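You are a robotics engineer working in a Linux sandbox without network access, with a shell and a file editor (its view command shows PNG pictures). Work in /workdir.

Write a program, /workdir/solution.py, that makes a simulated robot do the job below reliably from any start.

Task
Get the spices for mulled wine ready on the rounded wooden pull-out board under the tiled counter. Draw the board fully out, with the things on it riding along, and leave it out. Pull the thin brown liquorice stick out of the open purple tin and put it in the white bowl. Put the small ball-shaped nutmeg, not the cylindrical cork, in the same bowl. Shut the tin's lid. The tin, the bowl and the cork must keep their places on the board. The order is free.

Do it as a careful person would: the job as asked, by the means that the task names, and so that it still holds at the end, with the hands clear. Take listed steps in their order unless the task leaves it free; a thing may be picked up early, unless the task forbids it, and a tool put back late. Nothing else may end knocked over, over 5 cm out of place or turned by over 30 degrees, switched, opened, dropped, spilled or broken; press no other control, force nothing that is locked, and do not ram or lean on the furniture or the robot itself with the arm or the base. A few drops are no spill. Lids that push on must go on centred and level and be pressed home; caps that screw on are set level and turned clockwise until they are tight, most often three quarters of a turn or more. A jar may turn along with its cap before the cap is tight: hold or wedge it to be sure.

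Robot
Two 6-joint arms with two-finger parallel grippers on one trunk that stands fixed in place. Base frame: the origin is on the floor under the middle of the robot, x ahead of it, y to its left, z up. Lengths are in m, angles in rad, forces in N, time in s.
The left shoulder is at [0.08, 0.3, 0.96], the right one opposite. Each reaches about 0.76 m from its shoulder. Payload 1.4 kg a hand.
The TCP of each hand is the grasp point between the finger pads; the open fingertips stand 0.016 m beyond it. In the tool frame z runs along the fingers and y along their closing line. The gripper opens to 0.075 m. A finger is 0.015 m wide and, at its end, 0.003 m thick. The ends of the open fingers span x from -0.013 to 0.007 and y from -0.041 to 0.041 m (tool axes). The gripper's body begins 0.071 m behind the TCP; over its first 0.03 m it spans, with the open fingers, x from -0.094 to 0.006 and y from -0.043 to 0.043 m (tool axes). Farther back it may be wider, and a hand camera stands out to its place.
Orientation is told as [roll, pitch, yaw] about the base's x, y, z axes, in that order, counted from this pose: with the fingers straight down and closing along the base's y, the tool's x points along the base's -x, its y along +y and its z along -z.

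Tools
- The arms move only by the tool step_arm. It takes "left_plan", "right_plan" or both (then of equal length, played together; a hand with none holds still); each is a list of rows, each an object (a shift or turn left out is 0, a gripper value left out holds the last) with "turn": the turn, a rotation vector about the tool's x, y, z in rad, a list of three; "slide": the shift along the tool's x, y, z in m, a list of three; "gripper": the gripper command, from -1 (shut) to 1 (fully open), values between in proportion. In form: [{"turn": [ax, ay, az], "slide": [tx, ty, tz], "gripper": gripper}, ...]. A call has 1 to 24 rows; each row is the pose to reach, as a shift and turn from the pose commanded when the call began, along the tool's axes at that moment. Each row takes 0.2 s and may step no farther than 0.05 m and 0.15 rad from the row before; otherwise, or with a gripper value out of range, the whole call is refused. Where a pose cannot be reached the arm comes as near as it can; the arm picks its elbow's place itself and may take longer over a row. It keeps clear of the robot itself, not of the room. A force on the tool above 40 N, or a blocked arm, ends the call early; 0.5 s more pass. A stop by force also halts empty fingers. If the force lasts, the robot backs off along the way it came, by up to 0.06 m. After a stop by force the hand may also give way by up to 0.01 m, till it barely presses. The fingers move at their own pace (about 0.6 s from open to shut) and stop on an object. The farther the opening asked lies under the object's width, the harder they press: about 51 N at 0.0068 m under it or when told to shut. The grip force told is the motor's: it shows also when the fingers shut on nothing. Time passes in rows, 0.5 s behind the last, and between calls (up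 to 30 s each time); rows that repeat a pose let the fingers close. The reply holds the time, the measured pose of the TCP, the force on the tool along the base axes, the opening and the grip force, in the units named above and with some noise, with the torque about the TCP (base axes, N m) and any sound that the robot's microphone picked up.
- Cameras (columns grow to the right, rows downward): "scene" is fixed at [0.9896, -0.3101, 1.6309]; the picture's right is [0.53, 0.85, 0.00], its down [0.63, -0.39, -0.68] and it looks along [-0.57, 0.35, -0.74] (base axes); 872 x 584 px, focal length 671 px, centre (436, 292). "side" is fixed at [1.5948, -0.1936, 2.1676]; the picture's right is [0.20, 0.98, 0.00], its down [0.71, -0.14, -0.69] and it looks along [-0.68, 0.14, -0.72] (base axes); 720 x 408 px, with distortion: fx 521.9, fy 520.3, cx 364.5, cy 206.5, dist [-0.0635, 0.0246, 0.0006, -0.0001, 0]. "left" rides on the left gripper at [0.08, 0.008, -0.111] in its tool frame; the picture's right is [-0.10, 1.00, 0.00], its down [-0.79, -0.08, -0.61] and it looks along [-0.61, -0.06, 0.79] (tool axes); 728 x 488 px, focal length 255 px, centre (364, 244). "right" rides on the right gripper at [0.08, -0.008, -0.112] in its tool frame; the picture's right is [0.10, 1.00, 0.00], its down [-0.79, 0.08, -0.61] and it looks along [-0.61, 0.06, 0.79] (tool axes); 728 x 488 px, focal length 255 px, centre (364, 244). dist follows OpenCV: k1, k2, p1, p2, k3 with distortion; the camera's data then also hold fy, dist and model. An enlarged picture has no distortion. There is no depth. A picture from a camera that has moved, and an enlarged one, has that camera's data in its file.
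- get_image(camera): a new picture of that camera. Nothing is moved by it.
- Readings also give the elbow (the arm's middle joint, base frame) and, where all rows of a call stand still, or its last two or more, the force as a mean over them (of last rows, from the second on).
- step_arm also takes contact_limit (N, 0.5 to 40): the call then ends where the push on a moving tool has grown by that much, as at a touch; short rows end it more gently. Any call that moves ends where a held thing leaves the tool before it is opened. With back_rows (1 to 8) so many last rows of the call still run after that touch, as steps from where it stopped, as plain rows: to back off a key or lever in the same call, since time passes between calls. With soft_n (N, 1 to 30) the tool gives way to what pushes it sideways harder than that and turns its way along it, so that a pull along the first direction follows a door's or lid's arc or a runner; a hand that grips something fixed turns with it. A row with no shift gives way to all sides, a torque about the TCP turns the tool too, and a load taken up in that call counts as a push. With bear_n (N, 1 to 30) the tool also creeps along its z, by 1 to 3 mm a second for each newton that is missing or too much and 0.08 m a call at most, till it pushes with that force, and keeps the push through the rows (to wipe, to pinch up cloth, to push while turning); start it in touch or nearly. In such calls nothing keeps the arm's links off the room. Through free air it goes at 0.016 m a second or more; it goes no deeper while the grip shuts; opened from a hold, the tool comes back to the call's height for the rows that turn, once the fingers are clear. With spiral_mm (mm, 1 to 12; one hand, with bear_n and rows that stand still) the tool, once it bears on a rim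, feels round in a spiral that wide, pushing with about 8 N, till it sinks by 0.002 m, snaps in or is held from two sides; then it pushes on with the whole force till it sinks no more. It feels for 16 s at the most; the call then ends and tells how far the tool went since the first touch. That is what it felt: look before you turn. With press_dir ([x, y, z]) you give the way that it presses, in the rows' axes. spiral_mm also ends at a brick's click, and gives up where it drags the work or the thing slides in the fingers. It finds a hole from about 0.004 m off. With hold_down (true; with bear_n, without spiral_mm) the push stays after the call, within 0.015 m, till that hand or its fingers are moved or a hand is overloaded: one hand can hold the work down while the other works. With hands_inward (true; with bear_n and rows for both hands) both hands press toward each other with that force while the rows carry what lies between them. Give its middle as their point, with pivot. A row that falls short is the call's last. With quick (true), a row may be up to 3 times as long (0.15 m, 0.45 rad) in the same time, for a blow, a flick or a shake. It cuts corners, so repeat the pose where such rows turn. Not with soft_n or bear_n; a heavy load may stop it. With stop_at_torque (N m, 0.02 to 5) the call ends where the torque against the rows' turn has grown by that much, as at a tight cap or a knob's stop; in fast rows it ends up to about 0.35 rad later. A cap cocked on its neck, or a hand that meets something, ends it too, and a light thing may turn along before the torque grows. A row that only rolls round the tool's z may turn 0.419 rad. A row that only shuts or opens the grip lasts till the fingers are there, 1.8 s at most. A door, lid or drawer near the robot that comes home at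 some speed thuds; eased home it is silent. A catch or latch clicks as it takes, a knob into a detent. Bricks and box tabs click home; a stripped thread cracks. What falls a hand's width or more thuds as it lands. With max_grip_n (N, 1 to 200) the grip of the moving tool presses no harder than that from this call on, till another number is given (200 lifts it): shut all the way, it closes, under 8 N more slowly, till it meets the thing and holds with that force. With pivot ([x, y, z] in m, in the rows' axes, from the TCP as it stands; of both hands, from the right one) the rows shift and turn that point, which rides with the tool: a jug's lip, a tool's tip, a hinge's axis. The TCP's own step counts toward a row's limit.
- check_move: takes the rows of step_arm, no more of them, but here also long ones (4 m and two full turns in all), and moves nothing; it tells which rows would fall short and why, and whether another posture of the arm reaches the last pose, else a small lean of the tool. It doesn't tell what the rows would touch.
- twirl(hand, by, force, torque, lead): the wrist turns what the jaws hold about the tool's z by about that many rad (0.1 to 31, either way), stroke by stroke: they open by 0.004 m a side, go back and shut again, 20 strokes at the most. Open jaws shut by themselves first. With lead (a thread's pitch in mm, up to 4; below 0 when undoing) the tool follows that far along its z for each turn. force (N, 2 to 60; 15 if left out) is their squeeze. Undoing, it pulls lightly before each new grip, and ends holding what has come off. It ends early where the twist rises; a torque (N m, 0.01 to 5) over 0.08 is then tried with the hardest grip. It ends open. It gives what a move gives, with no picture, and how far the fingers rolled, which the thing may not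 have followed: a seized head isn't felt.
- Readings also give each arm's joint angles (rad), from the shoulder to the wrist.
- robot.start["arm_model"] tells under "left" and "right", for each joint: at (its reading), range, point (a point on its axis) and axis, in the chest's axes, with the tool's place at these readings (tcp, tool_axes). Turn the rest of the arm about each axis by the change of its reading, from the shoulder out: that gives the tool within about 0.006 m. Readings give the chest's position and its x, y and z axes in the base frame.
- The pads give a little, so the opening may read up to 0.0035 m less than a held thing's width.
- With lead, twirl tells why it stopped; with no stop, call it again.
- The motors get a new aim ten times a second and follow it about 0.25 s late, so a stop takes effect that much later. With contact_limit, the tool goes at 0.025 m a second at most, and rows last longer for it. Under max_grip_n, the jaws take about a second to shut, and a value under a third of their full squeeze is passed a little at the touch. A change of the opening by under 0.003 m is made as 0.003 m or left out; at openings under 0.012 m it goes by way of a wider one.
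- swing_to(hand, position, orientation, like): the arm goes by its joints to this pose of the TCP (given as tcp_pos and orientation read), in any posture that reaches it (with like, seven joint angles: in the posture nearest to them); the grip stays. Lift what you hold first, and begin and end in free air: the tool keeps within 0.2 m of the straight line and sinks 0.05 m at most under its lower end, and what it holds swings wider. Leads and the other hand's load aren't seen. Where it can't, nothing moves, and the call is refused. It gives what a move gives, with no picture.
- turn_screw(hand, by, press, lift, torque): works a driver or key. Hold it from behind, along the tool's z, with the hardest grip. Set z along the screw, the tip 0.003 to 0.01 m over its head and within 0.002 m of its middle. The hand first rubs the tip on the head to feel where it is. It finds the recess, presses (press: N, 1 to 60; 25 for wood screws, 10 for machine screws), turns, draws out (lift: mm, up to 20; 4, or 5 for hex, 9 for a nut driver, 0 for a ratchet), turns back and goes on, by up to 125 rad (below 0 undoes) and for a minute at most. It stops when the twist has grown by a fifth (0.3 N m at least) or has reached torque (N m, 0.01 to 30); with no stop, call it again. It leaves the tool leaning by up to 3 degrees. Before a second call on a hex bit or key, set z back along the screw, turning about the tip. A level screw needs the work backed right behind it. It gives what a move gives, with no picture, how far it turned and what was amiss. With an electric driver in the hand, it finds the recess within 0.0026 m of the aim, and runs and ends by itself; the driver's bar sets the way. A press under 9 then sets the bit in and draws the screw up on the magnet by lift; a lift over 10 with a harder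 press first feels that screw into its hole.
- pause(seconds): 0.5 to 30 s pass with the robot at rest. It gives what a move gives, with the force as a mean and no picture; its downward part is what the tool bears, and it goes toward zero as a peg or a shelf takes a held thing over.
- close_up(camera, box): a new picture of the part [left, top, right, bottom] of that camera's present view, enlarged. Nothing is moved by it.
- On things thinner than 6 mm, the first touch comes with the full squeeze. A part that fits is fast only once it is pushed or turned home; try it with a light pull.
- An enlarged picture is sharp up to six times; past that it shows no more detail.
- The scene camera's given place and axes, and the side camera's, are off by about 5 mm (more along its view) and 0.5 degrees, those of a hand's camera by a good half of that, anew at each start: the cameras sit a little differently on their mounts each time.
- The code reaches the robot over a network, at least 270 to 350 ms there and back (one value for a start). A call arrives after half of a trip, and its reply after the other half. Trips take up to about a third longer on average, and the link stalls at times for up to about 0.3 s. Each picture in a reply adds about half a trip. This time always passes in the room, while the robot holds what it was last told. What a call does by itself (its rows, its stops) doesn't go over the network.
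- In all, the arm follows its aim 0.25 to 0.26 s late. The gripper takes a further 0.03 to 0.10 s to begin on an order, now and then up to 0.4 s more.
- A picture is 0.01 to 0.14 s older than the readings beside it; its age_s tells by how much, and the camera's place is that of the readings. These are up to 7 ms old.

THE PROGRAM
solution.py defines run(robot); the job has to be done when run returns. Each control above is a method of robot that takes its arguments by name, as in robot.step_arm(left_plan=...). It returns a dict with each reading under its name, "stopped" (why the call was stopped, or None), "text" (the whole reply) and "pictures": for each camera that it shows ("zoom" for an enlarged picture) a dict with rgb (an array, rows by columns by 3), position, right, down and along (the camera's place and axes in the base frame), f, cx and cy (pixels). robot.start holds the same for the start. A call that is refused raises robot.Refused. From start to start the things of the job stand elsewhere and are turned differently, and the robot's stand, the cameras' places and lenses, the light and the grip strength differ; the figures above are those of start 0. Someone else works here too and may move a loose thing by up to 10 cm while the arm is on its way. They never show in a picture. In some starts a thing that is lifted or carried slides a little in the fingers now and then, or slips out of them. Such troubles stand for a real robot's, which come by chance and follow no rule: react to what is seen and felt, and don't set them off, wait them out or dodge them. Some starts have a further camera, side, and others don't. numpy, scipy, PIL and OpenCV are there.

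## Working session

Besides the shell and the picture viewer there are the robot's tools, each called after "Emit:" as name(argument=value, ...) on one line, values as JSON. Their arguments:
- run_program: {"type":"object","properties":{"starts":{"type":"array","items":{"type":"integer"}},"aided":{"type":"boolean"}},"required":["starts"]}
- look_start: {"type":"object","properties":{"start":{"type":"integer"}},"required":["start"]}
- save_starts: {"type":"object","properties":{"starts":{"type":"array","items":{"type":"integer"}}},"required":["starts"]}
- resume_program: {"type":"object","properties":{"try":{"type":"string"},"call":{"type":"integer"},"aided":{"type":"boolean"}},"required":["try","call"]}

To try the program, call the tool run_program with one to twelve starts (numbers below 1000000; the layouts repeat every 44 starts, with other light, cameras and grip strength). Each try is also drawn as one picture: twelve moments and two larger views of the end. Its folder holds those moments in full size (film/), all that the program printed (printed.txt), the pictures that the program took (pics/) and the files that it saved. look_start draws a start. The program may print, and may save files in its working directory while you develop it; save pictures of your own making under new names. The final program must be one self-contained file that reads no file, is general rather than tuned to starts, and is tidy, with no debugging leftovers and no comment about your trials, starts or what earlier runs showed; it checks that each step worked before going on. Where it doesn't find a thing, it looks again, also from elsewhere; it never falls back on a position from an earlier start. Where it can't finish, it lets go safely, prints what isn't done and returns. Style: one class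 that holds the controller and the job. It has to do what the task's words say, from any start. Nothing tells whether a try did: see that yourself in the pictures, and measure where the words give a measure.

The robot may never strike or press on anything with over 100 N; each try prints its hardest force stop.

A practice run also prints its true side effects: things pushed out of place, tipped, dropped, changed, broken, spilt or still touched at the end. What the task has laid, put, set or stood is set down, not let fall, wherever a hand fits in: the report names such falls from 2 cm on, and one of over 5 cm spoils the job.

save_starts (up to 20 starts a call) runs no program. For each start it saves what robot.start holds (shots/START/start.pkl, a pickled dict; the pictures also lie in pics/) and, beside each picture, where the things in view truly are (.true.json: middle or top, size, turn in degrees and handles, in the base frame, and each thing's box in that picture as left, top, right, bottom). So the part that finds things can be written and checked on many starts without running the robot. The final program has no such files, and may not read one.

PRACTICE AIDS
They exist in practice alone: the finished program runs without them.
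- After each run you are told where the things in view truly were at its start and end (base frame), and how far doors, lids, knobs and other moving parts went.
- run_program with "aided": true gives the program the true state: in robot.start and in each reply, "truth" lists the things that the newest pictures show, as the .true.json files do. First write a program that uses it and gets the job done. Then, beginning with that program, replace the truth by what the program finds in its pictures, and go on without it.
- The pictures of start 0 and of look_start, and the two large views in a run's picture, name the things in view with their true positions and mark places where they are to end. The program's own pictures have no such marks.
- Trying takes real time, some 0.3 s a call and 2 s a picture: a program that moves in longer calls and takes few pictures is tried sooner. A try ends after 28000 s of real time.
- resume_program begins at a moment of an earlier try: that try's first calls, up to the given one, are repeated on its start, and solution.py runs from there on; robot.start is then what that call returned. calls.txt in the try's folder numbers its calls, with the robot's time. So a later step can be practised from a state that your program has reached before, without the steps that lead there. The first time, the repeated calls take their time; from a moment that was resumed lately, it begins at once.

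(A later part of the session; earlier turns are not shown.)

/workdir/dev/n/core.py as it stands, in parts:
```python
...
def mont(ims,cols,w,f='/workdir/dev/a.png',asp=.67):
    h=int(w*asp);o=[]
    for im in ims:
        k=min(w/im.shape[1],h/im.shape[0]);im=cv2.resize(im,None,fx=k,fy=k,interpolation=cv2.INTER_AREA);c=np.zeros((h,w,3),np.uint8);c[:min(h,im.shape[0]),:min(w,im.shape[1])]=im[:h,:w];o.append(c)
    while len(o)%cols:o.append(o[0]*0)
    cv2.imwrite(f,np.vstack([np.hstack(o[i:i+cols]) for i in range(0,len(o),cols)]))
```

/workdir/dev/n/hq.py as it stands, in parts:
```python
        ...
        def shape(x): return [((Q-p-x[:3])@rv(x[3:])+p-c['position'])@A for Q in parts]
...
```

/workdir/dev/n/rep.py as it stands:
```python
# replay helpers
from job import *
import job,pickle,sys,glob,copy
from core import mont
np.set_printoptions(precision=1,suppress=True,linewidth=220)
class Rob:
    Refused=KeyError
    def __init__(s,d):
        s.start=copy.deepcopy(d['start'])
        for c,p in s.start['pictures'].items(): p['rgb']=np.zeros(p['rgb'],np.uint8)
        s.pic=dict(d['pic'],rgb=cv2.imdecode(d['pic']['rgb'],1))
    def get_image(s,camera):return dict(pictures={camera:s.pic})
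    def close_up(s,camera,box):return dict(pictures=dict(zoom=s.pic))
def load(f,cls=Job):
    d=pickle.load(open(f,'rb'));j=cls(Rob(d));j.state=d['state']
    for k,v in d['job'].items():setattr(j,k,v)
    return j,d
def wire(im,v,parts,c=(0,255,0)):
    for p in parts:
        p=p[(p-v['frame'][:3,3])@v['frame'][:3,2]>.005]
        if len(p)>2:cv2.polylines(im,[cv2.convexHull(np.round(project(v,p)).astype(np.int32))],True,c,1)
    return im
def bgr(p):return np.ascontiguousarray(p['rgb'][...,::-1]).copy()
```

```bash
cd /workdir; for s in 1 2 7; do echo "=== $s"; cut -c1-170 runs/013_start$s/log.txt; done
```

```text
=== 1
  2   4.1  > survey
  4   4.1   look#2 scene 60/60 True dtin [ 2.2 -1.6] off [14.6  6.8]
  4   4.1  > draw_board
  5   4.1   look#3 scene 73/73 True dtin [-1.4  1.2] off [13.2  8. ]
  5   4.1     search nutmeg board 0.34 err [144.7  59.7   1.5]
  5   4.1     search nutmeg tin 0.25 err [ 61.1 165.3   5.5]
  5   4.1     search nutmeg bowl -0.32 err [120.8 -42.6  13.6]
  5   4.1   ASSIST nutmeg missed
  5   4.1   > calibrate right
  8  12.5    look#4 right 173/184 OK d [14.1 -1.2 -9.5] [-1.   2.2  1. ] err [-0.6  0.9 -0.4  1.8 -1.5 -0.7] [16.   3.2  1.7]
 11  16.0    look#5 right 142/149 OK d [-0.5  1.5  0.7] [0.1 0.2 0.2] err [-0.6  0.8 -0.3  2.  -1.7 -0.7] [17.1  3.9  1.5]
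 12  17.7   grip right 0.075 -> 0.0749 F [3.3 1.3 2.4]
 16  28.3   grip right 0.000 -> 0.0298 F [-8.2 -1.3  2.5]
 34  51.0   pull (np.float64(0.15804184800817625), True) room 0.145 F [27.7  6.8 -8.9]
 36  54.2   grip right 0.075 -> 0.0746 F [0.6 0.2 0.5]
 38  56.3   ride#6 [-107.3 -104.8    0. ] [-110.3 -113.2    0. ] 0.2
 41  64.0  look#7 scene 108/112 True dtin [ 0.2 -0. ] off [12.1  9.2]
 42  64.0  look#8 side 130/136 True dtin [0. 0.] off [12.1  9.2]
 46  64.0  > locate stick
 47  64.0   look#13 scene 108/112 True dtin [-0.1  0.1] off [12.   9.2]
 47  64.0     search cork board 0.60 err [-0.5 -3.3  1.5]
 47  64.0     near nutmeg board 0.59 err [266.6 -67.7   1.5]
 47  64.0   FALSE? cork
 48  64.0   look#14 side 132/138 True dtin [0. 0.] off [12.   9.2]
 48  64.0     search cork board 0.54 err [  1.9 -11.7   1.5]
 48  64.0     near nutmeg board 0.51 err [260.8 -64.    1.5]
 48  64.0   FALSE? cork
 49  64.0   look#15 scene 109/112 True dtin [ 0. -0.] off [12.   9.2]
 49  64.0     search stick tin 0.54 err [-3.5  4.3  0. ] dyaw -1
 49  64.0  > pick stick
 49  64.0   plan right stick tin -inf 
 49  64.0   plan left stick tin 9 tilt 28
 49  64.0   bowlplan left -inf
 49  64.0   > calibrate left
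 52  75.0    look#16 left 124/126 OK d [ 3.4 23.   5.6] [1.3 0.8 0.9] err [-1.4 -0.7 -0.4  2.3  0.4 -0.8] [6.  7.3 1.9]
 54  77.5    look#17 left 131/148 OK d [-1.4 -2.1 -0.4] [-0.7  0.1 -0.2] err [-1.3 -0.5 -0.5  2.  -0.2 -0.5] [4.5 8.6 2.2]
 55  79.5   grip left 0.026 -> 0.0256 F [ 2.  -2.6  2. ]
 58  84.7   look#18 left 183/212 OK d [ 1.6 -0.1 -1.2] [ 0.3  0.3 -0. ] err [-1.2 -0.4 -0.8  2.6 -0.1 -0.5] [7.8 8.2 1. ]
 58  84.7     near stick tin 0.49 err [ 5.5 -2.9  0. ] dyaw -0
 65  94.8   grip left 0.000 -> 0.0090 F [ 4.8 -2.2  3.4]
 69 100.6  > put_down left
 69 100.6   bowlplan left -inf
 69 100.6   relay 15
 71 108.6   travel left gap 33 (ends 33 45) miss [2.6 2.7 0.9]
 74 113.8   grip left 0.023 -> 0.0230 F [1.4 0.1 0.7]
 75 115.7  > locate stick
 76 115.7   look#19 left 69/93 OK d [ 1.8  1.9 -0.2] [0.7 0.  0.2] err [-0.8 -0.1 -1.4  3.   0.7  0.1] [ 9.2 11.4  0.4]
 76 115.7     near stick board 0.60 err [-3.9  0.8  0. ] dyaw 1
 76 115.7  > shut_lid
 78 121.0   lid#20 110 109.9
 78 121.0   > calibrate right
 80 125.7    look#21 right 148/151 OK d [-0.4  1.1  0.5] [0.1 0.  0.2] err [-0.6  0.8 -0.5  2.  -1.9 -0.8] [16.4  4.5  1.8]
 81 127.7   grip right 0.000 -> 0.0000 F [-4.5 -3.9 -3.4]
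 85 138.9   !! right None ['heard: thud'] F [-7.  -6.3  1.4]
 86 140.7  > shut_lid
 88 145.4   lid#22 0 0.2
 88 145.4  > locate nutmeg
 89 145.4   look#23 scene 118/123 True dtin [-0.8  0.5] off [14.6 10. ]
 89 145.4     search cork board 0.59 err [-3.  -3.2  1.5]
 89 145.4     near nutmeg board 0.59 err [263.7 -68.5   1.5]
 89 145.4   FALSE? cork
 90 145.4   look#24 side 99/109 True dtin [0. 0.] off [14.6 10. ]
 90 145.4     search cork board 0.54 err [  0.2 -12.4   1.5]
 90 145.4     near nutmeg board 0.51 err [258.6 -64.    1.5]
 90 145.4   FALSE? cork
 91 145.4   look#25 scene 121/125 True dtin [-1.2  1.2] off [13.4 11.2]
 91 145.4     near nutmeg board 0.30 err [ 0.3 -4.   1.5]
 91 145.4  > pick nutmeg
 91 145.4   plan right nutmeg board 13 tilt 21
 91 145.4   bowlplan right 13
 91 145.4   plan left nutmeg board 12 tilt 28
 91 145.4   bowlplan left -inf
 91 145.4   > calibrate right
 94 154.3    look#26 right 192/194 OK d [ 1.3 -0.8  0.9] [ 0.3 -0.  -0.7] err [-0.9  0.8 -0.5  1.9 -1.9 -0.3] [16.1  5.4  1.6]
 95 157.6   grip right 0.046 -> 0.0461 F [1.1 0.4 0.6]
 97 161.8   look#27 right 151/163 OK d [-0.4  0.4  0.2] [0.2 0.1 0.1] err [-0.9  0.7 -0.5  1.8 -2.1 -0.4] [15.6  5.8  1.8]
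 97 161.8     near nutmeg board 0.60 err [-4.3 -3.1  1.5]
105 173.4   grip right 0.000 -> 0.0182 F [-1.6 -0.3  0.6]
107 176.5  > put_down right
107 176.5   bowlplan right 13
108 180.4   travel right gap 36 (ends 39 38) miss [ 1.8  3.7 16.4]
114 188.5   grip right 0.032 -> 0.0323 F [0.5 0.2 1.8]
115 190.6  > locate nutmeg
116 190.6   look#28 right 295/330 OK d [ 0.9  0.7 -1.4] [ 0.2 -0.   0.4] err [-0.7  0.9 -0.4  1.4 -2.4 -0.5] [16.3  3.8  2.3]
116 190.6     near nutmeg bowl 0.59 err [-12.5  -1.4   5.4]
116 190.6  > locate stick
117 190.6   look#29 right 297/329 OK d [ 0.2  0.  -0. ] [0.  0.  0.1] err [-0.8  0.9 -0.4  1.4 -2.4 -0.6] [16.4  3.8  2.2]
117 190.6     near stick board 0.00 err [-20.8 -17.    0. ] dyaw -89
117 190.6     search stick board 0.26 err [ 213.9 -140.8    0. ] dyaw -62
117 190.6     search stick tin 0.01 err [  81.9 -148.5   72. ] dyaw 21
117 190.6     search stick bowl 0.03 err [ 141.9 -263.4   16.7] dyaw 76
117 190.6   ASSIST stick missed
117 190.6  > pick stick
117 190.6   plan right stick board 12 tilt 29
117 190.6   bowlplan right 13
117 190.6   plan left stick board 15 tilt 21
117 190.6   bowlplan left -inf
117 190.6   > calibrate right
118 193.7   grip right 0.026 -> 0.0262 F [ 6.9  1.9 -0.1]
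123 202.4   look#30 right 75/105 OK d [ 1.4 -1.4 -0.6] [-0.3 -0.2  0. ] err [-0.9  0.8 -0.2  1.4 -2.2 -0.9] [16.6  4.4  1.9]
123 202.4     near stick board 0.60 err [-3.2 -2.2  0. ] dyaw -0
132 214.8   grip right 0.000 -> 0.0093 F [-0.4 -1.3  0.8]
134 217.9  > put_down right
134 217.9   bowlplan right 13
135 224.2   travel right gap 35 (ends 45 35) miss [1.3 5.5 1.5]
139 230.3   grip right 0.023 -> 0.0230 F [-1.3 -0.2  1.5]
140 232.1  > locate stick
141 232.1   look#31 right 140/155 OK d [0.1 1.9 0.3] [ 0.  -0.1  0.2] err [-0.8  0.7 -0.   1.3 -2.2 -0.9] [16.9  5.   1.6]
141 232.1     near stick bowl 0.54 err [ -7.  -14.4   9.2] dyaw -2
142 236.8  PRINT Done.
142 236.8  cpu 12
=== 2
  2   4.0  > survey
  4   4.0   look#2 scene 91/91 True dtin [-0.5 -0.4] off [-12.8   7.1]
  4   4.0  > draw_board
  5   4.0   look#3 scene 119/119 True dtin [0.6 0.1] off [-12.2   7.3]
  5   4.0     search nutmeg board 0.60 err [274.7 -77.9   1.5]
  5   4.0     near cork board 0.60 err [ 0.5 -4.2  1.5]
  5   4.0     search nutmeg tin 0.17 err [83.5 72.7  5.5]
  5   4.0     search nutmeg bowl -0.31 err [145.3 -87.   13.7]
  5   4.0   ASSIST nutmeg missed
  5   4.0   > calibrate right
  9  13.6    look#4 right 167/170 OK d [-24.4   6.1   9.7] [-0.1 -0.7  0.5] err [ 1.6 -1.1 -0.2  1.   1.2  0.4] [-12.6   1.9   0.1]
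 13  18.2    look#5 right 122/161 OK d [ 3.3 -3.4 -2.3] [-0.8 -0.7 -0.8] err [ 1.4 -0.7 -0.3  0.6  2.4  0.2] [-15.    1.3   1.1]
 14  19.8   grip right 0.075 -> 0.0749 F [6.2 1.5 1.6]
 15  25.3   travel right gap 34 (ends 69 34) miss [ 7.7  1.1 15.4]
 18  30.3   grip right 0.000 -> 0.0281 F [-1.4 -1.2  2. ]
 37  53.7   pull (np.float64(0.15608446430041778), True) room 0.148 F [13.2 14.2  0.1]
 39  56.7   grip right 0.075 -> 0.0746 F [-1.   0.8  1.5]
 40  58.7   !! right None ['right hand out of reach, approached as far as the arm can: row 6 (row 6: joint 5 at its end (1 is at the shoulder); short by 0.014 m and 0.017
 41  58.7   ride#6 [-109.6 -106.2    0. ] [-108.2 -112.5    0. ] 0.2
 43  63.7  look#7 scene 99/100 True dtin [0.4 0.3] off [-15.4   7.3]
 44  63.7  look#8 side 130/137 True dtin [0. 0.] off [-15.4   7.3]
 48  63.7  > locate stick
 49  63.7   look#13 scene 99/100 True dtin [-0. -0.] off [-15.4   7.3]
 49  63.7     search cork board 0.59 err [ 2.5 -3.2  1.5]
 49  63.7     near nutmeg board 0.58 err [272.5 -77.9   1.5]
 49  63.7   FALSE? cork
 50  63.7   look#14 side 132/139 True dtin [0. 0.] off [-15.4   7.3]
 50  63.7     search cork board 0.56 err [ 4.1 -3.1  1.5]
 50  63.7     near nutmeg board 0.53 err [273.5 -76.1   1.5]
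 50  63.7   FALSE? cork
 51  63.7   look#15 scene 100/100 True dtin [ 0. -0.] off [-15.4   7.3]
 51  63.7     search stick tin 0.56 err [-3.4  3.8  0. ] dyaw -1
 51  63.7  > pick stick
 51  63.7   plan right stick tin -24 tilt 29
 51  63.7   bowlplan right 15
 51  63.7   plan left stick tin 11 tilt 21
 51  63.7   bowlplan left 9
 51  63.7   > calibrate left
 53  72.9    look#16 left 126/129 OK d [-22.4   6.3  16.1] [-0.9 -1.5 -0.1] err [ 0.3 -2.7 -0.8  1.7  0.1  0.2] [-12.5   2.5   1. ]
 55  75.5    look#17 left 149/163 OK d [-2.9 -4.2 -3.4] [-1.   0.6 -0.3] err [ 0.2 -1.6 -1.1  0.7 -1.1  0.3] [-18.7   5.4   1.8]
 56  77.4   grip left 0.026 -> 0.0264 F [-0.9 -0.4  0.9]
 59  81.2   look#18 left 197/213 OK d [-4.7 10.8 -7.2] [ 0.7 -1.1 -0.1] err [-0.5 -0.4 -0.4 -1.6 -0.3 -0.9] [-31.8  11.3   4.5]
 59  81.2     near stick tin 0.56 err [ 2.  -1.9  0. ] dyaw 0
 65  90.7   grip left 0.000 -> 0.0091 F [-2.1  0.7  4.7]
 67  94.1  > put_down left
 67  94.1   bowlplan left 8
 69 102.1   travel left gap 18 (ends 34 18) miss [-1.5 -0.8 16.4]
 73 108.0   grip left 0.023 -> 0.0233 F [-1.5  2.2  1.9]
 74 110.1  > locate stick
 75 110.1   look#19 left 197/205 OK d [ 0.1 -3.6 -4.2] [ 0.3  0.1 -0.1] err [-0.4  0.3  0.5 -2.9 -0.2 -1. ] [-32.3   8.8  10.5]
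 75 110.1     near stick bowl 0.45 err [ 3.9 -0.   5.2] dyaw 0
 75 110.1  > shut_lid
 78 118.2   lid#20 110 110.0
 78 118.2   > calibrate right
 80 124.5    look#21 right 215/271 OK d [-5.1  1.5 -1.1] [ 1.1  0.5 -0.6] err [ 1.1 -0.1 -0.8 -0.   1.6  1. ] [-21.8  -0.8   2.3]
 81 126.5   grip right 0.000 -> 0.0000 F [-4.5 -4.7 -2.4]
 84 137.1   !! right None ['heard: thud'] F [-3.9 -3.6  2.6]
 85 138.9  > shut_lid
 86 143.5   travel right gap 23 (ends 26 149) miss [ 3.5 -1.8  0.6]
 87 143.5   lid#22 0 -0.0
 87 143.5  > locate nutmeg
 88 143.5   look#23 scene 118/118 True dtin [0.4 0.4] off [-16.    7.7]
 88 143.5     search cork board 0.59 err [ 3.2 -3.1  1.5]
 88 143.5     near nutmeg board 0.56 err [274.2 -78.8   1.5]
 88 143.5   FALSE? cork
 89 143.5   look#24 side 113/116 True dtin [0. 0.] off [-16.    7.7]
 89 143.5     search cork board 0.58 err [ 2.4 -2.1  1.5]
 89 143.5     near nutmeg board 0.56 err [273.9 -75.2   1.5]
 89 143.5   FALSE? cork
 90 143.5   look#25 scene 118/118 True dtin [ 0.1 -0.1] off [-15.9   7.6]
 90 143.5     near nutmeg board 0.57 err [ 4.6 -1.4  1.5]
 90 143.5  > pick nutmeg
 90 143.5   plan right nutmeg board 13 tilt 21
 90 143.5   bowlplan right 12
 90 143.5   plan left nutmeg board 13 tilt 21
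 90 143.5   bowlplan left 3
 90 143.5   > calibrate right
 93 152.2    look#26 right 156/177 OK d [-2.4  0.5  2.2] [-0.1 -0.1  1. ] err [ 1.3 -0.2 -0.9  0.2  1.3  0.2] [-22.9  -1.    3.3]
 94 154.0   grip right 0.046 -> 0.0463 F [-4.8 -5.6 -1.3]
 99 161.0   look#27 right 145/166 OK d [ 3.  -2.8  0.6] [-0.4 -0.3 -0.2] err [ 1.7 -0.  -1.1  0.3  2.   0.7] [-19.5  -5.2   3.9]
 99 161.0     near nutmeg board 0.60 err [ 0.  -4.9  1.5]
107 172.5   grip right 0.000 -> 0.0180 F [1.6 0.7 2.8]
109 175.6  > put_down right
109 175.6   bowlplan right 12
110 179.8   travel right gap 35 (ends 39 36) miss [ 0.7  4.2 12.7]
114 185.8   grip right 0.032 -> 0.0319 F [ 0.3 -0.8  0.2]
115 188.2  > locate nutmeg
116 188.2   look#28 right 178/203 OK d [-1.1  0.9 -0.1] [ 0.4  0.2 -0.6] err [ 1.6  0.  -1.2  0.3  1.6  1.2] [-20.5  -4.6   4. ]
116 188.2     near nutmeg bowl 0.42 err [-2.2 -6.2  5.7]
116 188.2  > locate stick
117 188.2   look#29 right 178/204 OK d [-0. -0.  0.] [ 0.1 -0.1 -0. ] err [ 1.5  0.1 -1.2  0.2  1.6  1.1] [-21.2  -4.1   4.1]
117 188.2     near stick bowl 0.52 err [-2.  -4.   6.8] dyaw -4
118 194.0  PRINT Done.
118 194.0  cpu 11
=== 7
  2   4.1  > survey
  4   4.1   look#2 scene 81/82 True dtin [ 4.1 -0.7] off [-6.2 -5.9]
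  4   4.1  > draw_board
  5   4.1   look#3 scene 100/103 True dtin [-0.2  0.2] off [-6.4 -5.7]
  5   4.1     search nutmeg board 0.60 err [264.1 -85.1   1.5]
  5   4.1     near cork board 0.58 [812.   6. 822.]
  5   4.1   ASSIST nutmeg found
  5   4.1   > calibrate right
  8  12.2    look#4 right 172/175 OK d [-10.3   2.9   9. ] [ 3.5  0.6 -2.4] err [ 0.  -0.8 -0.  -1.1 -0.4  3.9] [-9.6 -2.2 -1. ]
 13  17.5    look#5 right 147/158 OK d [ 0.8 -3.4  0.1] [-0.1 -0.5 -0.4] err [-0.4 -0.6 -0.1 -1.4 -0.2  3.6] [-13.   -2.2  -0.5]
 14  19.2   grip right 0.075 -> 0.0749 F [-0.6 -0.6  0.1]
 19  32.7   grip right 0.000 -> 0.0297 F [-0.1 -0.4  0.6]
 37  54.5   pull (np.float64(0.15535835566361056), True) room 0.147 F [15.5 13.4 -3.2]
 39  56.8   grip right 0.075 -> 0.0749 F [ 2.9 -0.8 -2.2]
 41  58.8   ride#6 [-112.3 -106.2    0. ] [-106.8 -112.9    0. ] 0.2
 43  63.4  look#7 scene 98/102 True dtin [0.2 0. ] off [-11.4  -6. ]
 44  63.4  look#8 side 148/152 True dtin [0. 0.] off [-11.4  -6. ]
 48  63.4  > locate stick
 49  63.4   look#13 scene 98/102 True dtin [-0.1  0.1] off [-11.5  -5.9]
 49  63.4     search cork board 0.51 err [ 4.6 -3.1  1.5]
 49  63.4     near nutmeg board 0.56 err [269.4 -83.2   1.5]
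 50  63.4   look#14 side 147/152 True dtin [0. 0.] off [-11.5  -5.9]
 50  63.4     search cork board 0.58 err [ 3.6 -2.8  1.5]
 50  63.4     near nutmeg board 0.57 err [267.6 -82.1   1.5]
 50  63.4   FALSE? cork
 51  63.4   look#15 scene 98/102 True dtin [ 0.1 -0. ] off [-11.5  -5.9]
 51  63.4     search stick tin 0.47 err [-4.2  3.8  0. ] dyaw 1
 51  63.4  > pick stick
 51  63.4   plan right stick tin -inf 
 51  63.4   plan left stick tin 11 tilt 21
 51  63.4   bowlplan left -inf
 51  63.4   > calibrate left
 54  73.4    look#16 left 129/133 OK d [-15.1  -3.9   1.2] [-0.3  0.8  2.3] err [ 0.3 -0.6  0.2  1.   0.7  2.6] [-9.1 -4.7 -0.5]
 56  75.8    look#17 left 158/172 OK d [-1.7 -2.8 -1.4] [-0.3  0.1 -0.1] err [ 0.4 -0.1 -0.   0.6  0.5  2.8] [-12.3  -4.2   0.3]
 57  77.8   grip left 0.026 -> 0.0262 F [ 0.7 -0.5  1.4]
 61  83.3   look#18 left 210/213 OK d [ 2.2  1.6 -4.3] [ 0.4 -0.3  0.3] err [ 0.4  1.  -1.2  0.6  1.   2.8] [-14.5  -2.7  -1.2]
 61  83.3     near stick tin 0.56 err [ 4.1 -4.1  0. ] dyaw 2
 68  93.7   grip left 0.000 -> 0.0091 F [-5.5  4.   0.9]
 70  97.2  > put_down left
 70  97.2   bowlplan left -inf
 70  97.2   relay -4
 71 106.9   travel left gap 34 (ends 34 51) miss [1.8 1.4 0.8]
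 74 112.6   grip left 0.023 -> 0.0231 F [0.1 0.  0.2]
 75 114.4  > locate stick
 76 114.4   look#19 left 161/197 OK d [1.  2.9 1.3] [-0.2 -0.3  0.3] err [-0.2  0.9 -1.3  0.5  0.8  2.7] [-15.5  -4.   -1. ]
 76 114.4     near stick board 0.60 err [-2.5  2.1  0. ] dyaw 1
 76 114.4  > shut_lid
 78 118.8   lid#20 110 110.0
 78 118.8   > calibrate right
 81 124.7    look#21 right 110/160 OK d [-2.   2.1 -0.6] [0.1 0.3 0.5] err [-0.7 -0.4 -0.2 -1.2 -0.9  3.1] [-15.4   0.4  -0.3]
 82 126.6   grip right 0.000 -> 0.0000 F [-2.8 -0.6 -1. ]
 86 138.2   !! right None ['heard: thud'] F [-3.  -2.1  1.9]
 87 140.1  > shut_lid
 89 144.7   lid#22 0 -0.0
 89 144.7  > locate nutmeg
 90 144.7   look#23 scene 115/120 True dtin [0.3 0.5] off [-12.3  -6.3]
 90 144.7     search cork board 0.52 err [ 4.9 -2.2  1.5]
 90 144.7     near nutmeg board 0.54 err [268.7 -82.4   1.5]
 91 144.7   look#24 side 126/127 True dtin [0. 0.] off [-12.3  -6.3]
 91 144.7     search cork board 0.58 err [ 4.2 -2.6  1.5]
 91 144.7     near nutmeg board 0.53 err [270.3 -82.5   1.5]
 91 144.7   FALSE? cork
 92 144.7   look#25 scene 115/120 True dtin [-0.  -0.1] off [-12.3  -6.4]
 92 144.7     near nutmeg board 0.40 err [ 3.5 -1.2  1.5]
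 92 144.7  > pick nutmeg
 92 144.7   plan right nutmeg board 13 tilt 21
 92 144.7   bowlplan right 12
 92 144.7   plan left nutmeg board 13 tilt 21
 92 144.7   bowlplan left -inf
 92 144.7   > calibrate right
 95 153.3    look#26 right 163/173 OK d [-5.3 -1.8 -2.6] [-0.5  0.8  0. ] err [-0.4  0.4 -1.2 -0.1 -0.9  3.4] [-17.6  -2.4   0.5]
 96 155.2   grip right 0.046 -> 0.0462 F [-3.  -1.9 -2. ]
 99 159.2   look#27 right 83/114 OK d [ 1.1 -4.7 -0.4] [-0.9 -0.5 -0.4] err [-0.1  0.4 -0.7 -0.5  0.3  3.7] [-16.2  -6.2   2. ]
 99 159.2     near nutmeg board 0.54 err [ 2.  -2.7  1.5]
108 171.3   grip right 0.000 -> 0.0213 F [0.8 1.4 1.8]
110 174.4  > put_down right
110 174.4   bowlplan right 12
111 179.3   travel right gap 33 (ends 35 37) miss [ 0.9  1.7 15.2]
115 184.9   grip right 0.035 -> 0.0353 F [-1.3 -0.7  1.4]
116 187.0  > locate nutmeg
117 187.0   look#28 right 178/228 OK d [ 0.  -2.9  1.5] [-0.1 -0.5 -0. ] err [-0.5  0.3 -0.7 -0.9  0.3  3.2] [-18.6  -4.5   2.5]
117 187.0     near nutmeg bowl 0.59 err [-9.4 -9.8  5.8]
117 187.0  > locate stick
118 187.0   look#29 right 176/225 OK d [-0.1  0.   0.1] [ 0.  -0.1  0. ] err [-0.6  0.3 -0.7 -1.   0.3  3.2] [-19.1  -4.4   2.5]
118 187.0     near stick board 0.00 err [-19.3 -11.6   0. ] dyaw 40
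118 187.0     search stick board 0.32 err [ 312.5 -403.     0. ] dyaw -88
118 187.0     search stick tin 0.22 err [-43.  -99.2  72. ] dyaw -5
118 187.0     search stick bowl 0.06 err [  39.4 -360.9   20.3] dyaw 85
118 187.0   ASSIST stick missed
118 187.0  > pick stick
118 187.0   plan right stick board -inf 
118 187.0   plan left stick board 15 tilt 21
118 187.0   bowlplan left -inf
118 187.0   > calibrate left
121 196.9    look#30 left 164/164 OK d [-1.6 -0.3 -0.7] [ 0.2  0.3 -0.3] err [-0.1  0.8 -1.1  0.7  0.7  2.5] [-15.4  -4.5  -0.8]
122 199.0   grip left 0.026 -> 0.0259 F [-0.9  0.7 -0.9]
126 205.2   look#31 left 129/166 OK d [ 1.1 -0.3  2.6] [-0.2 -0.4 -0.3] err [-0.3  0.4 -0.9  0.6  0.4  2.1] [-14.9  -5.4  -1.1]
126 205.2     near stick board 0.60 err [-0.2  1.7  0. ] dyaw 0
132 213.9   grip left 0.000 -> 0.0091 F [-4.3  0.1  0.5]
134 217.1  > put_down left
134 217.1   bowlplan left -inf
134 217.1   relay 10
135 224.0   travel left gap 34 (ends 50 36) miss [ 0.   0.1 13.8]
139 230.7   grip left 0.023 -> 0.0231 F [-1.6  0.1 -0.1]
140 232.5  > locate stick
141 232.5   look#32 left 326/378 OK d [-2.7  0.4 -1.7] [0.1 0.5 0.1] err [ 0.   0.7 -1.   0.9  0.4  2.5] [-14.7  -3.4  -0.7]
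141 232.5     near stick board 0.60 err [ 0.2 -5.2  0. ] dyaw -0
141 232.5  > pick stick
141 232.5   plan right stick board 15 tilt 21
141 232.5   bowlplan right 7
141 232.5   plan left stick board 11 tilt 28
141 232.5   bowlplan left -inf
141 232.5   > calibrate right
145 243.6    look#33 right 142/157 OK d [-3.8  3.  -1.4] [0.7 0.7 0.2] err [-0.3  0.6 -1.  -0.9 -0.5  3.7] [-20.3  -5.8   2.9]
146 245.3   grip right 0.026 -> 0.0262 F [2.3 2.  2. ]
149 250.7   look#34 right 135/157 OK d [ 2.  -2.   1.5] [-0.1 -0.5 -0.3] err [-0.4  0.6 -1.1 -1.1 -0.2  4. ] [-20.2  -7.3   3.4]
149 250.7     near stick board 0.60 err [ 1.9 -5.6  0. ] dyaw 1
155 259.2   grip right 0.000 -> 0.0095 F [-4.  -1.8  0.8]
157 262.3  > put_down right
157 262.3   bowlplan right 8
158 266.5   travel right gap 28 (ends 34 28) miss [ 1.2 -2.5  6.9]
163 273.0   grip right 0.023 -> 0.0231 F [-1.3  0.9  0.6]
164 275.0  > locate stick
165 275.0   look#35 right 101/120 OK d [ 1.6 -1.2  0.9] [-0.  -0.4 -0.2] err [-0.5  0.6 -1.1 -1.5 -0.   4. ] [-20.4  -7.5   3.5]
165 275.0     near stick bowl 0.41 err [ 5.3 -3.2  4.6] dyaw -3
166 280.7  PRINT Done.
166 280.7  cpu 19
```

```bash
cd /workdir; for s in 9 18 22; do echo "=== $s"; grep -v "look#.* \(scene\|side\)\|cork\|near nutmeg board 0.5.*err \[ *2[0-9][0-9]" runs/013_start$s/log.txt | cut -c1-130; done
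```

```text
=== 9
  2   4.1  > survey
  4   4.1  > draw_board
  5   4.1     search nutmeg board 0.60 err [ 3.5 -2.4  1.5]
  5   4.1   > calibrate right
  8  12.6    look#4 right 183/190 OK d [-0.9 -9.9 -4.3] [-2.7  2.   0.9] err [-0.3 -0.1  0.1  3.3 -0.2 -1.3] [6.5 1.1 1.9]
 12  17.2    look#5 right 142/153 OK d [ 2.   0.1 -1.7] [-0.6 -0.1 -0.1] err [-0.   0.1  0.   3.5  0.4 -1.4] [8.5 0.7 2.4]
 13  18.9   grip right 0.075 -> 0.0750 F [4.8 3.3 2.1]
 15  28.2   travel right gap 33 (ends 77 33) miss [ 5.9 -2.8 18.3]
 19  34.3   grip right 0.000 -> 0.0278 F [-5.1  0.   4. ]
 38  59.1   pull (np.float64(0.1573336884013696), True) room 0.144 F [15.4 11.8 -1.3]
 40  62.8   grip right 0.075 -> 0.0747 F [-2.   0.9  0.8]
 42  65.0   ride#6 [-105.4 -108.2    0. ] [-108.1 -114.3    0. ] 0.2
 49  70.4  > locate stick
 52  70.4     search stick tin 0.52 err [-4.6  5.   0. ] dyaw -0
 52  70.4  > pick stick
 52  70.4   plan right stick tin -12 tilt 11
 52  70.4   bowlplan right 15
 52  70.4   plan left stick tin 11 tilt 21
 52  70.4   bowlplan left -inf
 52  70.4   > calibrate left
 55  81.7    look#16 left 126/128 OK d [-4.9  3.2  5.9] [-3.6  1.6  2.9] err [-1.1 -0.8 -0.2  0.5 -2.6  3.5] [-0.8  4.6  0.4]
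 57  84.3    look#17 left 141/157 OK d [-2.6 -2.7 -1.8] [-0.7  0.5 -0. ] err [-1.2 -0.  -0.6  0.  -3.4  3.7] [-5.2  6.2  1.4]
 58  86.2   grip left 0.026 -> 0.0260 F [-1.1  1.5 -0.1]
 61  91.2   look#18 left 188/205 OK d [ 2.3  3.5 -5.7] [ 0.4 -0.3  0.5] err [-1.6  1.4 -2.  -0.1 -2.9  3.6] [-10.    8.6  -0.2]
 61  91.2     near stick tin 0.56 err [0.1 1.3 0. ] dyaw 1
 68 101.7   grip left 0.000 -> 0.0090 F [ 0.3 -0.6  0.8]
 70 105.5  > put_down left
 70 105.5   bowlplan left -inf
 70 105.5   relay -1
 71 113.5   travel left gap 34 (ends 34 57) miss [ 2.8 -2.1  3.3]
 75 119.8   grip left 0.023 -> 0.0230 F [-3.   0.5  1.4]
 76 121.9  > locate stick
 77 121.9   look#19 left 128/152 OK d [ 0.8 -0.2  0.4] [-0.2 -0.2 -0.1] err [-1.7  1.4 -2.  -0.2 -3.1  3.4] [-10.3   8.5  -0.2]
 77 121.9     near stick board 0.60 err [-4.4  6.2  0. ] dyaw -2
 77 121.9  > shut_lid
 79 126.1   lid#20 110 110.0
 79 126.1   > calibrate right
 82 134.1    look#21 right 243/267 OK d [0.5 4.5 2.7] [0.3 0.1 0.2] err [-0.3 -0.2 -0.1  3.7  0.  -1.7] [8.8 6.8 2.4]
 83 136.2   grip right 0.000 -> 0.0000 F [-1.4 -2.2 -1.4]
 87 149.9   !! right None ['heard: thud'] F [-1.4 -0.9  2.3]
 88 151.6  > shut_lid
 90 156.1   lid#22 0 -0.0
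 90 156.1  > locate nutmeg
 91 156.1     near nutmeg board 0.60 err [ 3.4 -1.4  1.5]
 93 156.1     near nutmeg board 0.60 err [ 3.5 -1.5  1.5]
 93 156.1  > pick nutmeg
 93 156.1   plan right nutmeg board 12 tilt 28
 93 156.1   bowlplan right 15
 93 156.1   plan left nutmeg board 11 tilt 35
 93 156.1   bowlplan left -3
 93 156.1   > calibrate right
 96 165.5    look#26 right 181/184 OK d [ 0.  -2.  -0.1] [-0.3  0.  -0.4] err [-0.4 -0.3  0.2  3.8  0.4 -1.5] [8.7 6.8 3. ]
 97 167.6   grip right 0.046 -> 0.0460 F [-3.4 -2.5 -1.9]
 99 171.3   look#27 right 136/197 OK d [ 2.  -2.2  1.2] [-0.3 -0.5  0.2] err [-0.3 -0.2  0.2  3.5  0.7 -1.9] [9.4 4.8 4.6]
 99 171.3     near nutmeg board 0.60 err [-3.4 -5.   1.5]
107 183.3   grip right 0.000 -> 0.0237 F [-2.  -1.2  1.2]
109 186.6  > put_down right
109 186.6   bowlplan right 15
110 190.7   travel right gap 33 (ends 41 39) miss [ 1.1  1.2 13.4]
114 196.6   grip right 0.038 -> 0.0375 F [-1.3 -1.5  2.8]
115 198.6  > locate nutmeg
116 198.6   look#28 right 134/164 OK d [ 4.6  0.7 -0.3] [ 0.3  0.  -0.1] err [ 0.4  0.2  0.   2.9  0.7 -1. ] [13.7 -1.5  6. ]
116 198.6     near nutmeg bowl 0.60 err [-2.  -8.5  5.1]
116 198.6  > locate stick
117 198.6   look#29 right 146/168 OK d [ 0.3 -0.  -0.3] [0.1 0.1 0. ] err [ 0.4  0.3 -0.1  2.9  0.6 -1. ] [14.  -2.   6.1]
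117 198.6     near stick board 0.00 err [-22.6 -10.    0. ] dyaw 45
117 198.6     search stick board 0.22 err [-100.6 -334.2    0. ] dyaw -7
117 198.6     search stick tin 0.20 err [-91.6 -96.5  72. ] dyaw -88
117 198.6     search stick bowl 0.03 err [  -2.  -291.6   56. ] dyaw -63
117 198.6   ASSIST stick missed
117 198.6  > pick stick
117 198.6   plan right stick board -inf 
117 198.6   plan left stick board 15 tilt 21
117 198.6   bowlplan left -inf
117 198.6   > calibrate left
118 206.5    travel right gap 43 (ends 43 159) miss [10.1 -2.8  6.1]
121 210.9    look#30 left 158/163 OK d [-2.1 -0.1  0.1] [ 0.   0.4 -0.1] err [-1.5  1.5 -2.2  0.3 -3.2  3.5] [-10.6   9.2  -0.4]
122 213.1   grip left 0.026 -> 0.0260 F [-1.9  0.9  0.5]
126 218.1   look#31 left 96/136 OK d [2.2 1.8 0.6] [ 0.1 -0.3  0.7] err [-1.6  1.5 -2.4  0.  -2.9  4.1] [-10.1   9.8  -0.5]
126 218.1     near stick board 0.60 err [-2.5  2.3  0. ] dyaw 1
134 229.8   grip left 0.000 -> 0.0090 F [-4.4  1.3  0.2]
136 233.0  > put_down left
136 233.0   bowlplan left -inf
136 233.0   relay 11
138 241.7   travel left gap 21 (ends 44 21) miss [ 3.7  3.7 14.9]
142 247.6   grip left 0.023 -> 0.0230 F [-2.1  0.5  1.2]
143 249.6  > locate stick
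144 249.6   look#32 left 160/161 OK d [-2.8 -1.7  0.7] [ 0.1 -0.1 -0.5] err [-1.1  1.6 -2.8  0.3 -2.8  4. ] [-10.2  11.7  -0.3]
144 249.6     near stick board 0.60 err [-0.5 -3.3  0. ] dyaw 0
144 249.6  > pick stick
144 249.6   plan right stick board 15 tilt 21
144 249.6   bowlplan right 13
144 249.6   plan left stick board 15 tilt 21
144 249.6   bowlplan left -inf
144 249.6   > calibrate right
149 262.9    look#33 right 177/180 OK d [-2.9 -0.3 -0.2] [-0.2  0.6  0. ] err [ 0.7  0.4 -0.3  3.5  0.4 -0.7] [14.2 -3.2  6.6]
150 264.8   grip right 0.026 -> 0.0255 F [-4.4 -4.6 -3. ]
153 269.8   look#34 right 126/188 OK d [2.9 3.6 1.1] [ 0.9 -0.5 -0.5] err [ 0.6  0.4 -0.7  3.2  0.1 -0.1] [14.1 -2.7  5.5]
153 269.8     near stick board 0.60 err [ 3.3 -8.1  0. ] dyaw 0
162 282.3   grip right 0.000 -> 0.0092 F [-1.6 -0.3  2.4]
164 285.4  > put_down right
164 285.4   bowlplan right 13
165 290.9   travel right gap 29 (ends 35 29) miss [-0.4  5.9 14.8]
169 297.6   grip right 0.023 -> 0.0232 F [3.4 0.4 0.7]
170 299.5  > locate stick
171 299.5   look#35 right 112/130 OK d [-0.   3.9 -0.3] [ 0.6 -0.   0.3] err [ 0.9  0.3 -0.5  2.9 -0.4 -0. ] [15.  -3.2  5.4]
171 299.5     near stick bowl 0.37 err [-4.5 -1.  10.2] dyaw 6
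172 303.7  PRINT Done.
172 303.7  cpu 19
=== 18
  2   4.2  > survey
  4   4.2  > draw_board
  5   4.2     search nutmeg board 0.52 err [ 280.4 -139.6    1.5]
  5   4.2   ASSIST nutmeg found
  5   4.2   > calibrate right
  9  13.7    look#4 right 160/182 OK d [-3.7 10.6 -0.5] [-2.4  0.1  2. ] err [ 1.1  0.  -0.2  1.3  0.8 -2.1] [3.  6.3 1.2]
 12  17.4    look#5 right 124/167 OK d [ 0.7  1.1 -2.3] [-0.1  0.2 -0.2] err [ 1.2  0.4 -0.4  1.3  1.1 -1.9] [3.  6.8 1.5]
 13  19.2   grip right 0.075 -> 0.0749 F [ 0.   0.4 -0.1]
 17  29.3   grip right 0.000 -> 0.0299 F [-1.5 -0.1  0.6]
 36  54.1   pull (np.float64(0.15711167003375562), True) room 0.156 F [20.9 11.6 -4.3]
 38  56.9   grip right 0.075 -> 0.0746 F [-0.5  0.2  1.9]
 40  59.0   ride#6 [-104.7 -105.5    0. ] [-107.7 -114.4    0. ] 0.2
 47  63.6  > locate stick
 48  63.6     near nutmeg board 0.43 err [ 257.7 -108.9    1.5]
 50  63.6     search stick tin 0.56 err [ 3.9 -6.   0. ] dyaw 0
 50  63.6  > pick stick
 50  63.6   plan right stick tin -inf 
 50  63.6   plan left stick tin -7 tilt 49
 50  63.6   bowlplan left -inf
 50  63.6   > calibrate left
 53  76.5    look#16 left 119/121 OK d [-2.2 11.1  3.6] [0.6 0.1 1.8] err [-0.5 -0.6 -0.1  1.1  1.2  0.7] [-2.3  2.1  0.3]
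 55  78.8    look#17 left 150/152 OK d [-2.2 -1.6 -2.5] [-0.3  0.2 -0.2] err [-0.4 -0.1 -0.3  0.9  0.8  0.8] [-4.6  3.3  0.5]
 56  80.9   grip left 0.026 -> 0.0265 F [-3.5  4.6 -3.5]
 56  80.9  PRINT the left hand can't get there
 56  80.9  > back_off
 57  82.7   grip left 0.046 -> 0.0465 F [0.5 0.4 0.5]
 58  84.6  > locate stick
 59  84.6   look#18 left 134/136 OK d [-0.3 -0.7 -0.2] [ 0.1 -0.1 -0.1] err [-0.4 -0.1 -0.3  0.8  0.8  0.7] [-5.2  3.1  0.7]
 59  84.6     near stick tin 0.48 err [ 2.5 -3.4  0. ] dyaw 2
 59  84.6  > pick stick
 59  84.6   plan right stick tin -inf 
 59  84.6   plan left stick tin -11 tilt 49
 59  84.6   bowlplan left -inf
 59  84.6   > calibrate left
 60  88.2   grip left 0.026 -> 0.0265 F [ 0.7  0.6 -1.6]
 61  93.2   travel left gap 30 (ends 123 30) miss [ 1.6  3.  16.3]
 64  95.7   look#19 left 183/193 OK d [ 0.4  4.9 -3.5] [-0.2 -1.1 -0.2] err [-0.9  0.7 -0.5 -0.5  0.6 -0.2] [-12.    5.4   0.6]
 64  95.7     near stick tin 0.12 err [ 47.9 -25.8   0. ] dyaw 36
 64  95.7     search stick tin 0.34 err [ 61.8 -35.    0. ] dyaw 75
 64  95.7     search stick bowl 0.00 err [  69.3 -201.3   24.3] dyaw 45
 64  95.7     search stick board 0.12 err [-75.7 -62.4  -4. ] dyaw -38
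 64  95.7   ASSIST stick missed
 73 108.8   grip left 0.000 -> 0.0088 F [-2.3  1.9  1. ]
 75 112.6  > put_down left
 75 112.6   bowlplan left -inf
 75 112.6   relay 17
 76 119.3   travel left gap 23 (ends 33 23) miss [3.8 3.5 9.1]
 81 126.1   grip left 0.023 -> 0.0229 F [-1.1  1.8  1. ]
 82 128.0  > locate stick
 83 128.0   look#20 left 200/248 OK d [-2.4  4.  -1.3] [-0.7 -0.1 -0.1] err [-0.5 -0.3  1.9 -2.1  0.5  0.4] [-8.4 10.3  1.6]
 83 128.0     near stick board 0.58 err [-6.2  1.1  0. ] dyaw -1
 83 128.0  > shut_lid
 85 133.2   lid#21 110 110.0
 85 133.2   > calibrate right
 88 138.6    look#22 right 165/184 OK d [ 0.5  0.5 -0.2] [ 0.2 -0.1  0.3] err [ 1.3  0.4 -0.3  1.   0.8 -2. ] [3.1 6.  1.4]
 89 140.7   grip right 0.000 -> 0.0000 F [-4.  -1.9 -3.2]
 94 153.6  > shut_lid
 96 157.8   lid#23 0 2.7
 96 157.8  > locate nutmeg
 97 157.8     near nutmeg board 0.43 err [ 255.7 -104.     1.5]
 99 157.8     near nutmeg board 0.40 err [-1.4  2.3  1.5]
 99 157.8  > pick nutmeg
 99 157.8   plan right nutmeg board 11 tilt 34
 99 157.8   bowlplan right 12
 99 157.8   plan left nutmeg board 5 tilt 57
 99 157.8   bowlplan left -inf
 99 157.8   > calibrate right
101 165.4    look#27 right 115/171 OK d [ 0.   1.8 -0.4] [ 0.  -0.1  0.3] err [ 1.5  0.4 -0.2  0.8  0.8 -2.1] [3.4 5.4 1.2]
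102 167.6   grip right 0.046 -> 0.0463 F [-2.  -1.1 -0.3]
104 170.7   look#28 right 93/142 OK d [-1.1  0.1 -1.4] [-0.1  0.4 -0.1] err [ 1.6  0.3 -0.   1.   0.9 -1.8] [4.2 5.4 0.8]
104 170.7     near nutmeg board 0.57 err [-8.  -6.2  1.5]
104 170.7   plan right nutmeg board 13 tilt 21
107 174.0   look#29 right 84/138 OK d [ 0.4  0.1 -0.2] [-0.2 -0.2  0.5] err [ 1.7  0.4 -0.1  1.   1.  -2.3] [4.5 4.7 0.7]
107 174.0     near nutmeg board 0.60 err [-4.1 -1.6  1.5]
115 185.5   !! right None ['heard: thud'] F [-5.4 -1.7  0.5]
115 185.5   grip right 0.000 -> 0.0239 F [-5.4 -1.7  0.5]
117 189.0  > put_down right
117 189.0   bowlplan right 12
118 193.8   travel right gap 36 (ends 36 38) miss [ 1.7  1.5 13.1]
122 200.0   grip right 0.038 -> 0.0377 F [-7.   1.   0.2]
123 202.0  > locate nutmeg
124 202.0   look#30 right 171/243 OK d [-3.2  4.5 -1. ] [-0.1  0.7  0.9] err [ 2.   0.2 -0.1  2.   0.8 -2.9] [ 4.8  6.2 -0.4]
124 202.0     near nutmeg bowl 0.58 err [-15.5   2.    6.1]
124 202.0  > locate stick
125 202.0   look#31 right 178/231 OK d [-0.3  0.1  0.2] [-0.   0.   0.3] err [ 2.   0.2 -0.1  2.1  0.7 -3.2] [ 4.9  6.  -0.4]
125 202.0     near stick board 0.00 err [-22.5 -11.9   0. ] dyaw -10
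125 202.0     search stick board 0.11 err [ 475.1 -221.9    0. ] dyaw 53
125 202.0     search stick tin 0.09 err [ 134.8 -117.3   72. ] dyaw 42
125 202.0     search stick bowl 0.11 err [ 109.2 -283.7   30.3] dyaw 81
125 202.0   ASSIST stick missed
125 202.0  > pick stick
125 202.0   plan right stick board 10 tilt 29
125 202.0   bowlplan right 12
125 202.0   plan left stick board 10 tilt 29
125 202.0   bowlplan left -inf
125 202.0   > calibrate right
126 205.2   grip right 0.026 -> 0.0257 F [ 7.8 -1.6  0.8]
127 211.0   travel right gap 28 (ends 42 28) miss [-0.3  1.1 13.3]
129 212.3   look#32 right 99/157 OK d [ 1.1 -0.9  1.5] [-0.1 -0.5 -0.4] err [ 2.1  0.1 -0.2  2.   1.2 -2.9] [ 4.7  5.1 -0.2]
129 212.3     near stick board 0.60 err [-9.1 -2.   0. ] dyaw 2
137 223.6   grip right 0.000 -> 0.0091 F [-7.2 -4.6  0.9]
139 226.8  > put_down right
139 226.8   bowlplan right 12
141 234.4   travel right gap 36 (ends 41 37) miss [-1.1  1.6 13.9]
145 240.4   grip right 0.023 -> 0.0229 F [-4.2  0.3  0. ]
146 242.4  > locate stick
147 242.4   look#33 right 156/211 OK d [-0.5  0.8 -0.6] [0.1 0.2 0.3] err [ 2.2  0.2 -0.2  2.1  1.1 -3. ] [ 4.7  5.  -0.2]
147 242.4     near stick bowl 0.43 err [-1.1  4.   5.8] dyaw 6
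148 247.5  PRINT Done.
148 247.5  cpu 15
=== 22
  2   4.2  > survey
  4   4.2  > draw_board
  5   4.2     search nutmeg board 0.60 err [-1.2  2.9  1.5]
  5   4.2   > calibrate right
  8  12.1    look#4 right 130/139 OK d [ 5.9  4.2 -3. ] [-0.2  0.3  0.7] err [ 0.1  0.5 -0.1 -0.  -0.4 -0.5] [5.7 2.4 0.6]
 11  15.4    look#5 right 108/142 OK d [ 0.9  2.6 -0.8] [-0.1  0.2 -0.1] err [ 0.4  0.4  0.2 -0.1 -0.1 -0.2] [7.9 3.3 0.7]
 12  17.1   grip right 0.075 -> 0.0751 F [-5.5 -0.6 -2.5]
 17  28.5   grip right 0.000 -> 0.0279 F [-6.8 -0.1  3.5]
 36  52.1   pull (np.float64(0.1563367414141941), True) room 0.142 F [18.5  7.2  0.2]
 38  55.2   grip right 0.075 -> 0.0747 F [ 0.5  0.6 -0.1]
 40  57.3   ride#6 [-107.3 -105.3    0. ] [-109.7 -111.4    0. ] 0.2
 47  62.4  > locate stick
 48  62.4     near nutmeg board 0.43 err [ 329.1 -128.7    1.5]
 49  62.4     near nutmeg board 0.46 err [ 323.9 -123.4    1.5]
 50  62.4     search stick tin 0.52 err [ 5.6 -3.1  0. ] dyaw 0
 50  62.4  > pick stick
 50  62.4   plan right stick tin 8 tilt 21
 50  62.4   bowlplan right 13
 50  62.4   plan left stick tin 6 tilt 34
 50  62.4   bowlplan left -inf
 50  62.4   > calibrate right
 53  73.1    look#16 right 129/131 OK d [-0.3  1.3 -0.1] [0.2 0.1 0.3] err [ 0.2  0.5  0.1 -0.1 -0.5 -0.5] [7.2 4.6 1. ]
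 54  75.2   grip right 0.026 -> 0.0257 F [-4.2 -1.3 -3.4]
 57  79.3   look#17 right 197/200 OK d [ 2.3 -1.   0.6] [-0.2 -0.5 -0.5] err [ 0.2  0.3  0.2 -0.2  0.  -0. ] [8.3 4.3 0.4]
 57  79.3     near stick tin 0.56 err [1.4 0.7 0. ] dyaw 1
 63  88.9   grip right 0.000 -> 0.0000 F [4.3 3.3 1.8]
 63  88.9  PRINT the right hand doesn't hold the stick
 63  88.9  > back_off
 64  90.5   grip right 0.020 -> 0.0200 F [-0.2  0.8  0.5]
 65  92.4  > locate stick
 67  97.9     near nutmeg board 0.42 err [ 329.4 -129.9    1.5]
 68  97.9     near nutmeg board 0.46 err [ 324.1 -123.2    1.5]
 69  97.9     search stick tin 0.52 err [ 5.5 -3.5  0. ] dyaw 1
 69  97.9  > pick stick
 69  97.9   plan right stick tin 8 tilt 21
 69  97.9   bowlplan right 14
 69  97.9   plan left stick tin 5 tilt 34
 69  97.9   bowlplan left -inf
 69  97.9   > calibrate right
 72 105.0    look#21 right 124/132 OK d [-0.8  0.4 -0.3] [0.1 0.3 0. ] err [ 0.3  0.3  0.2  0.  -0.2  0.1] [8.7 4.  0.3]
 73 107.7   grip right 0.026 -> 0.0259 F [ 0.6  0.3 -0.9]
 76 112.9   look#22 right 216/220 OK d [ 1.  -0.4  0.2] [-0.1 -0.3 -0.2] err [ 0.3  0.3  0.2 -0.1  0.1  0.3] [9.  4.  0.2]
 76 112.9     near stick tin 0.60 err [ 4.1 -2.4  0. ] dyaw 1
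 83 123.3   grip right 0.000 -> 0.0090 F [-2.  -1.6  0.3]
 86 127.8  > put_down right
 86 127.8   bowlplan right 14
 88 135.5   travel right gap 17 (ends 33 17) miss [-0.  -4.3  6.4]
 92 141.1   grip right 0.023 -> 0.0229 F [ 0.1 -0.2  2.3]
 93 143.2  > locate stick
 94 143.2   look#23 right 155/202 OK d [-0.   1.4 -0.9] [-0.2  0.1  0.3] err [0.5 0.3 0.2 0.1 0.2 0.2] [ 9.6  4.2 -0.6]
 94 143.2     near stick bowl 0.50 err [-3.4 -4.4  9.3] dyaw 2
 94 143.2  > shut_lid
 95 146.9   travel right gap 15 (ends 21 163) miss [ 3.9 -0.3  5.5]
 96 146.9   lid#24 110 110.0
 96 146.9   > calibrate right
 98 151.2    look#25 right 111/138 OK d [-0.3  0.6  0.1] [ 0.  -0.   0.2] err [0.5 0.3 0.2 0.1 0.1 0. ] [ 9.4  4.5 -0.7]
 99 153.0   grip right 0.000 -> 0.0000 F [-3.8 -1.3 -2.9]
104 167.1  > shut_lid
106 170.9   lid#26 0 1.3
106 170.9  > locate nutmeg
107 170.9     near nutmeg board 0.43 err [ 324.9 -126.6    1.5]
108 170.9     near nutmeg board 0.48 err [ 319.8 -122.6    1.5]
109 170.9     near nutmeg board 0.60 err [-3.9  4.8  1.5]
109 170.9  > pick nutmeg
109 170.9   plan right nutmeg board 13 tilt 21
109 170.9   bowlplan right 9
109 170.9   plan left nutmeg board 13 tilt 21
109 170.9   bowlplan left -inf
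109 170.9   > calibrate right
112 178.9    look#30 right 140/185 OK d [-0.5  0.2  1. ] [-0. -0. -0.] err [0.6 0.2 0.1 0.2 0.2 0.1] [ 9.5  4.4 -0.7]
113 181.2   grip right 0.046 -> 0.0457 F [ 1.3 -0.5  0.2]
116 185.6   look#31 right 108/160 OK d [ 1.4 -1.9 -0.3] [-0.5 -0.2 -0.4] err [0.6 0.3 0.  0.2 0.8 0.4] [ 9.9  3.9 -0.9]
116 185.6     near nutmeg board 0.59 err [-0.9 -4.   1.5]
116 185.6   plan right nutmeg board 13 tilt 21
118 187.8   look#32 right 127/141 OK d [ 0.  -0.   0.5] [ 0.1 -0.  -0. ] err [0.6 0.2 0.1 0.2 0.7 0.5] [ 9.9  3.8 -0.7]
118 187.8     near nutmeg board 0.60 err [-0.4 -4.4  1.5]
124 196.8   grip right 0.000 -> 0.0218 F [-1.3 -1.4  1.7]
126 199.7  > put_down right
126 199.7   bowlplan right 9
128 207.3   travel right gap 27 (ends 39 27) miss [ 2.6  4.3 10.5]
133 214.1   grip right 0.036 -> 0.0358 F [-3.6  0.  -0.4]
134 216.0  > locate nutmeg
135 216.0   look#33 right 189/242 OK d [-1.5  2.8 -0.7] [0.4 0.4 0.4] err [0.8 0.3 0.1 0.4 0.3 0.3] [10.1  3.3 -0.7]
135 216.0     near nutmeg bowl 0.58 err [-11.4   4.8  10.7]
135 216.0  > locate stick
136 216.0   look#34 right 182/226 OK d [-0.  0. -0.] [ 0.  -0.   0.1] err [0.8 0.3 0.1 0.4 0.2 0.3] [10.   3.4 -0.7]
136 216.0     near stick bowl 0.56 err [-8.5  6.8  7.4] dyaw 4
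137 220.3  PRINT Done.
137 220.3  cpu 12
```

```bash
cd /workdir/dev/n; cat > s1.py <<'E'
from rep import *
ims=[]
for s in (1,2,7,9,18,22):
    for k in (9,10,11,12):
        j,d=load('/workdir/runs/013_start%d/v%03d.pkl'%(s,k))
        im=bgr(j.robot.pic);h,w=im.shape[:2];r=int(h*.3)
        im=im[h//2-r:h//2+r,w//2-r:w//2+r].copy()
        cv2.putText(im,'%d %s'%(s,d['camera']),(4,24),0,.8,(0,255,255),2);ims.append(im)
mont(ims,8,200,asp=1)
E
python3 s1.py
```

```text
(no output)
```

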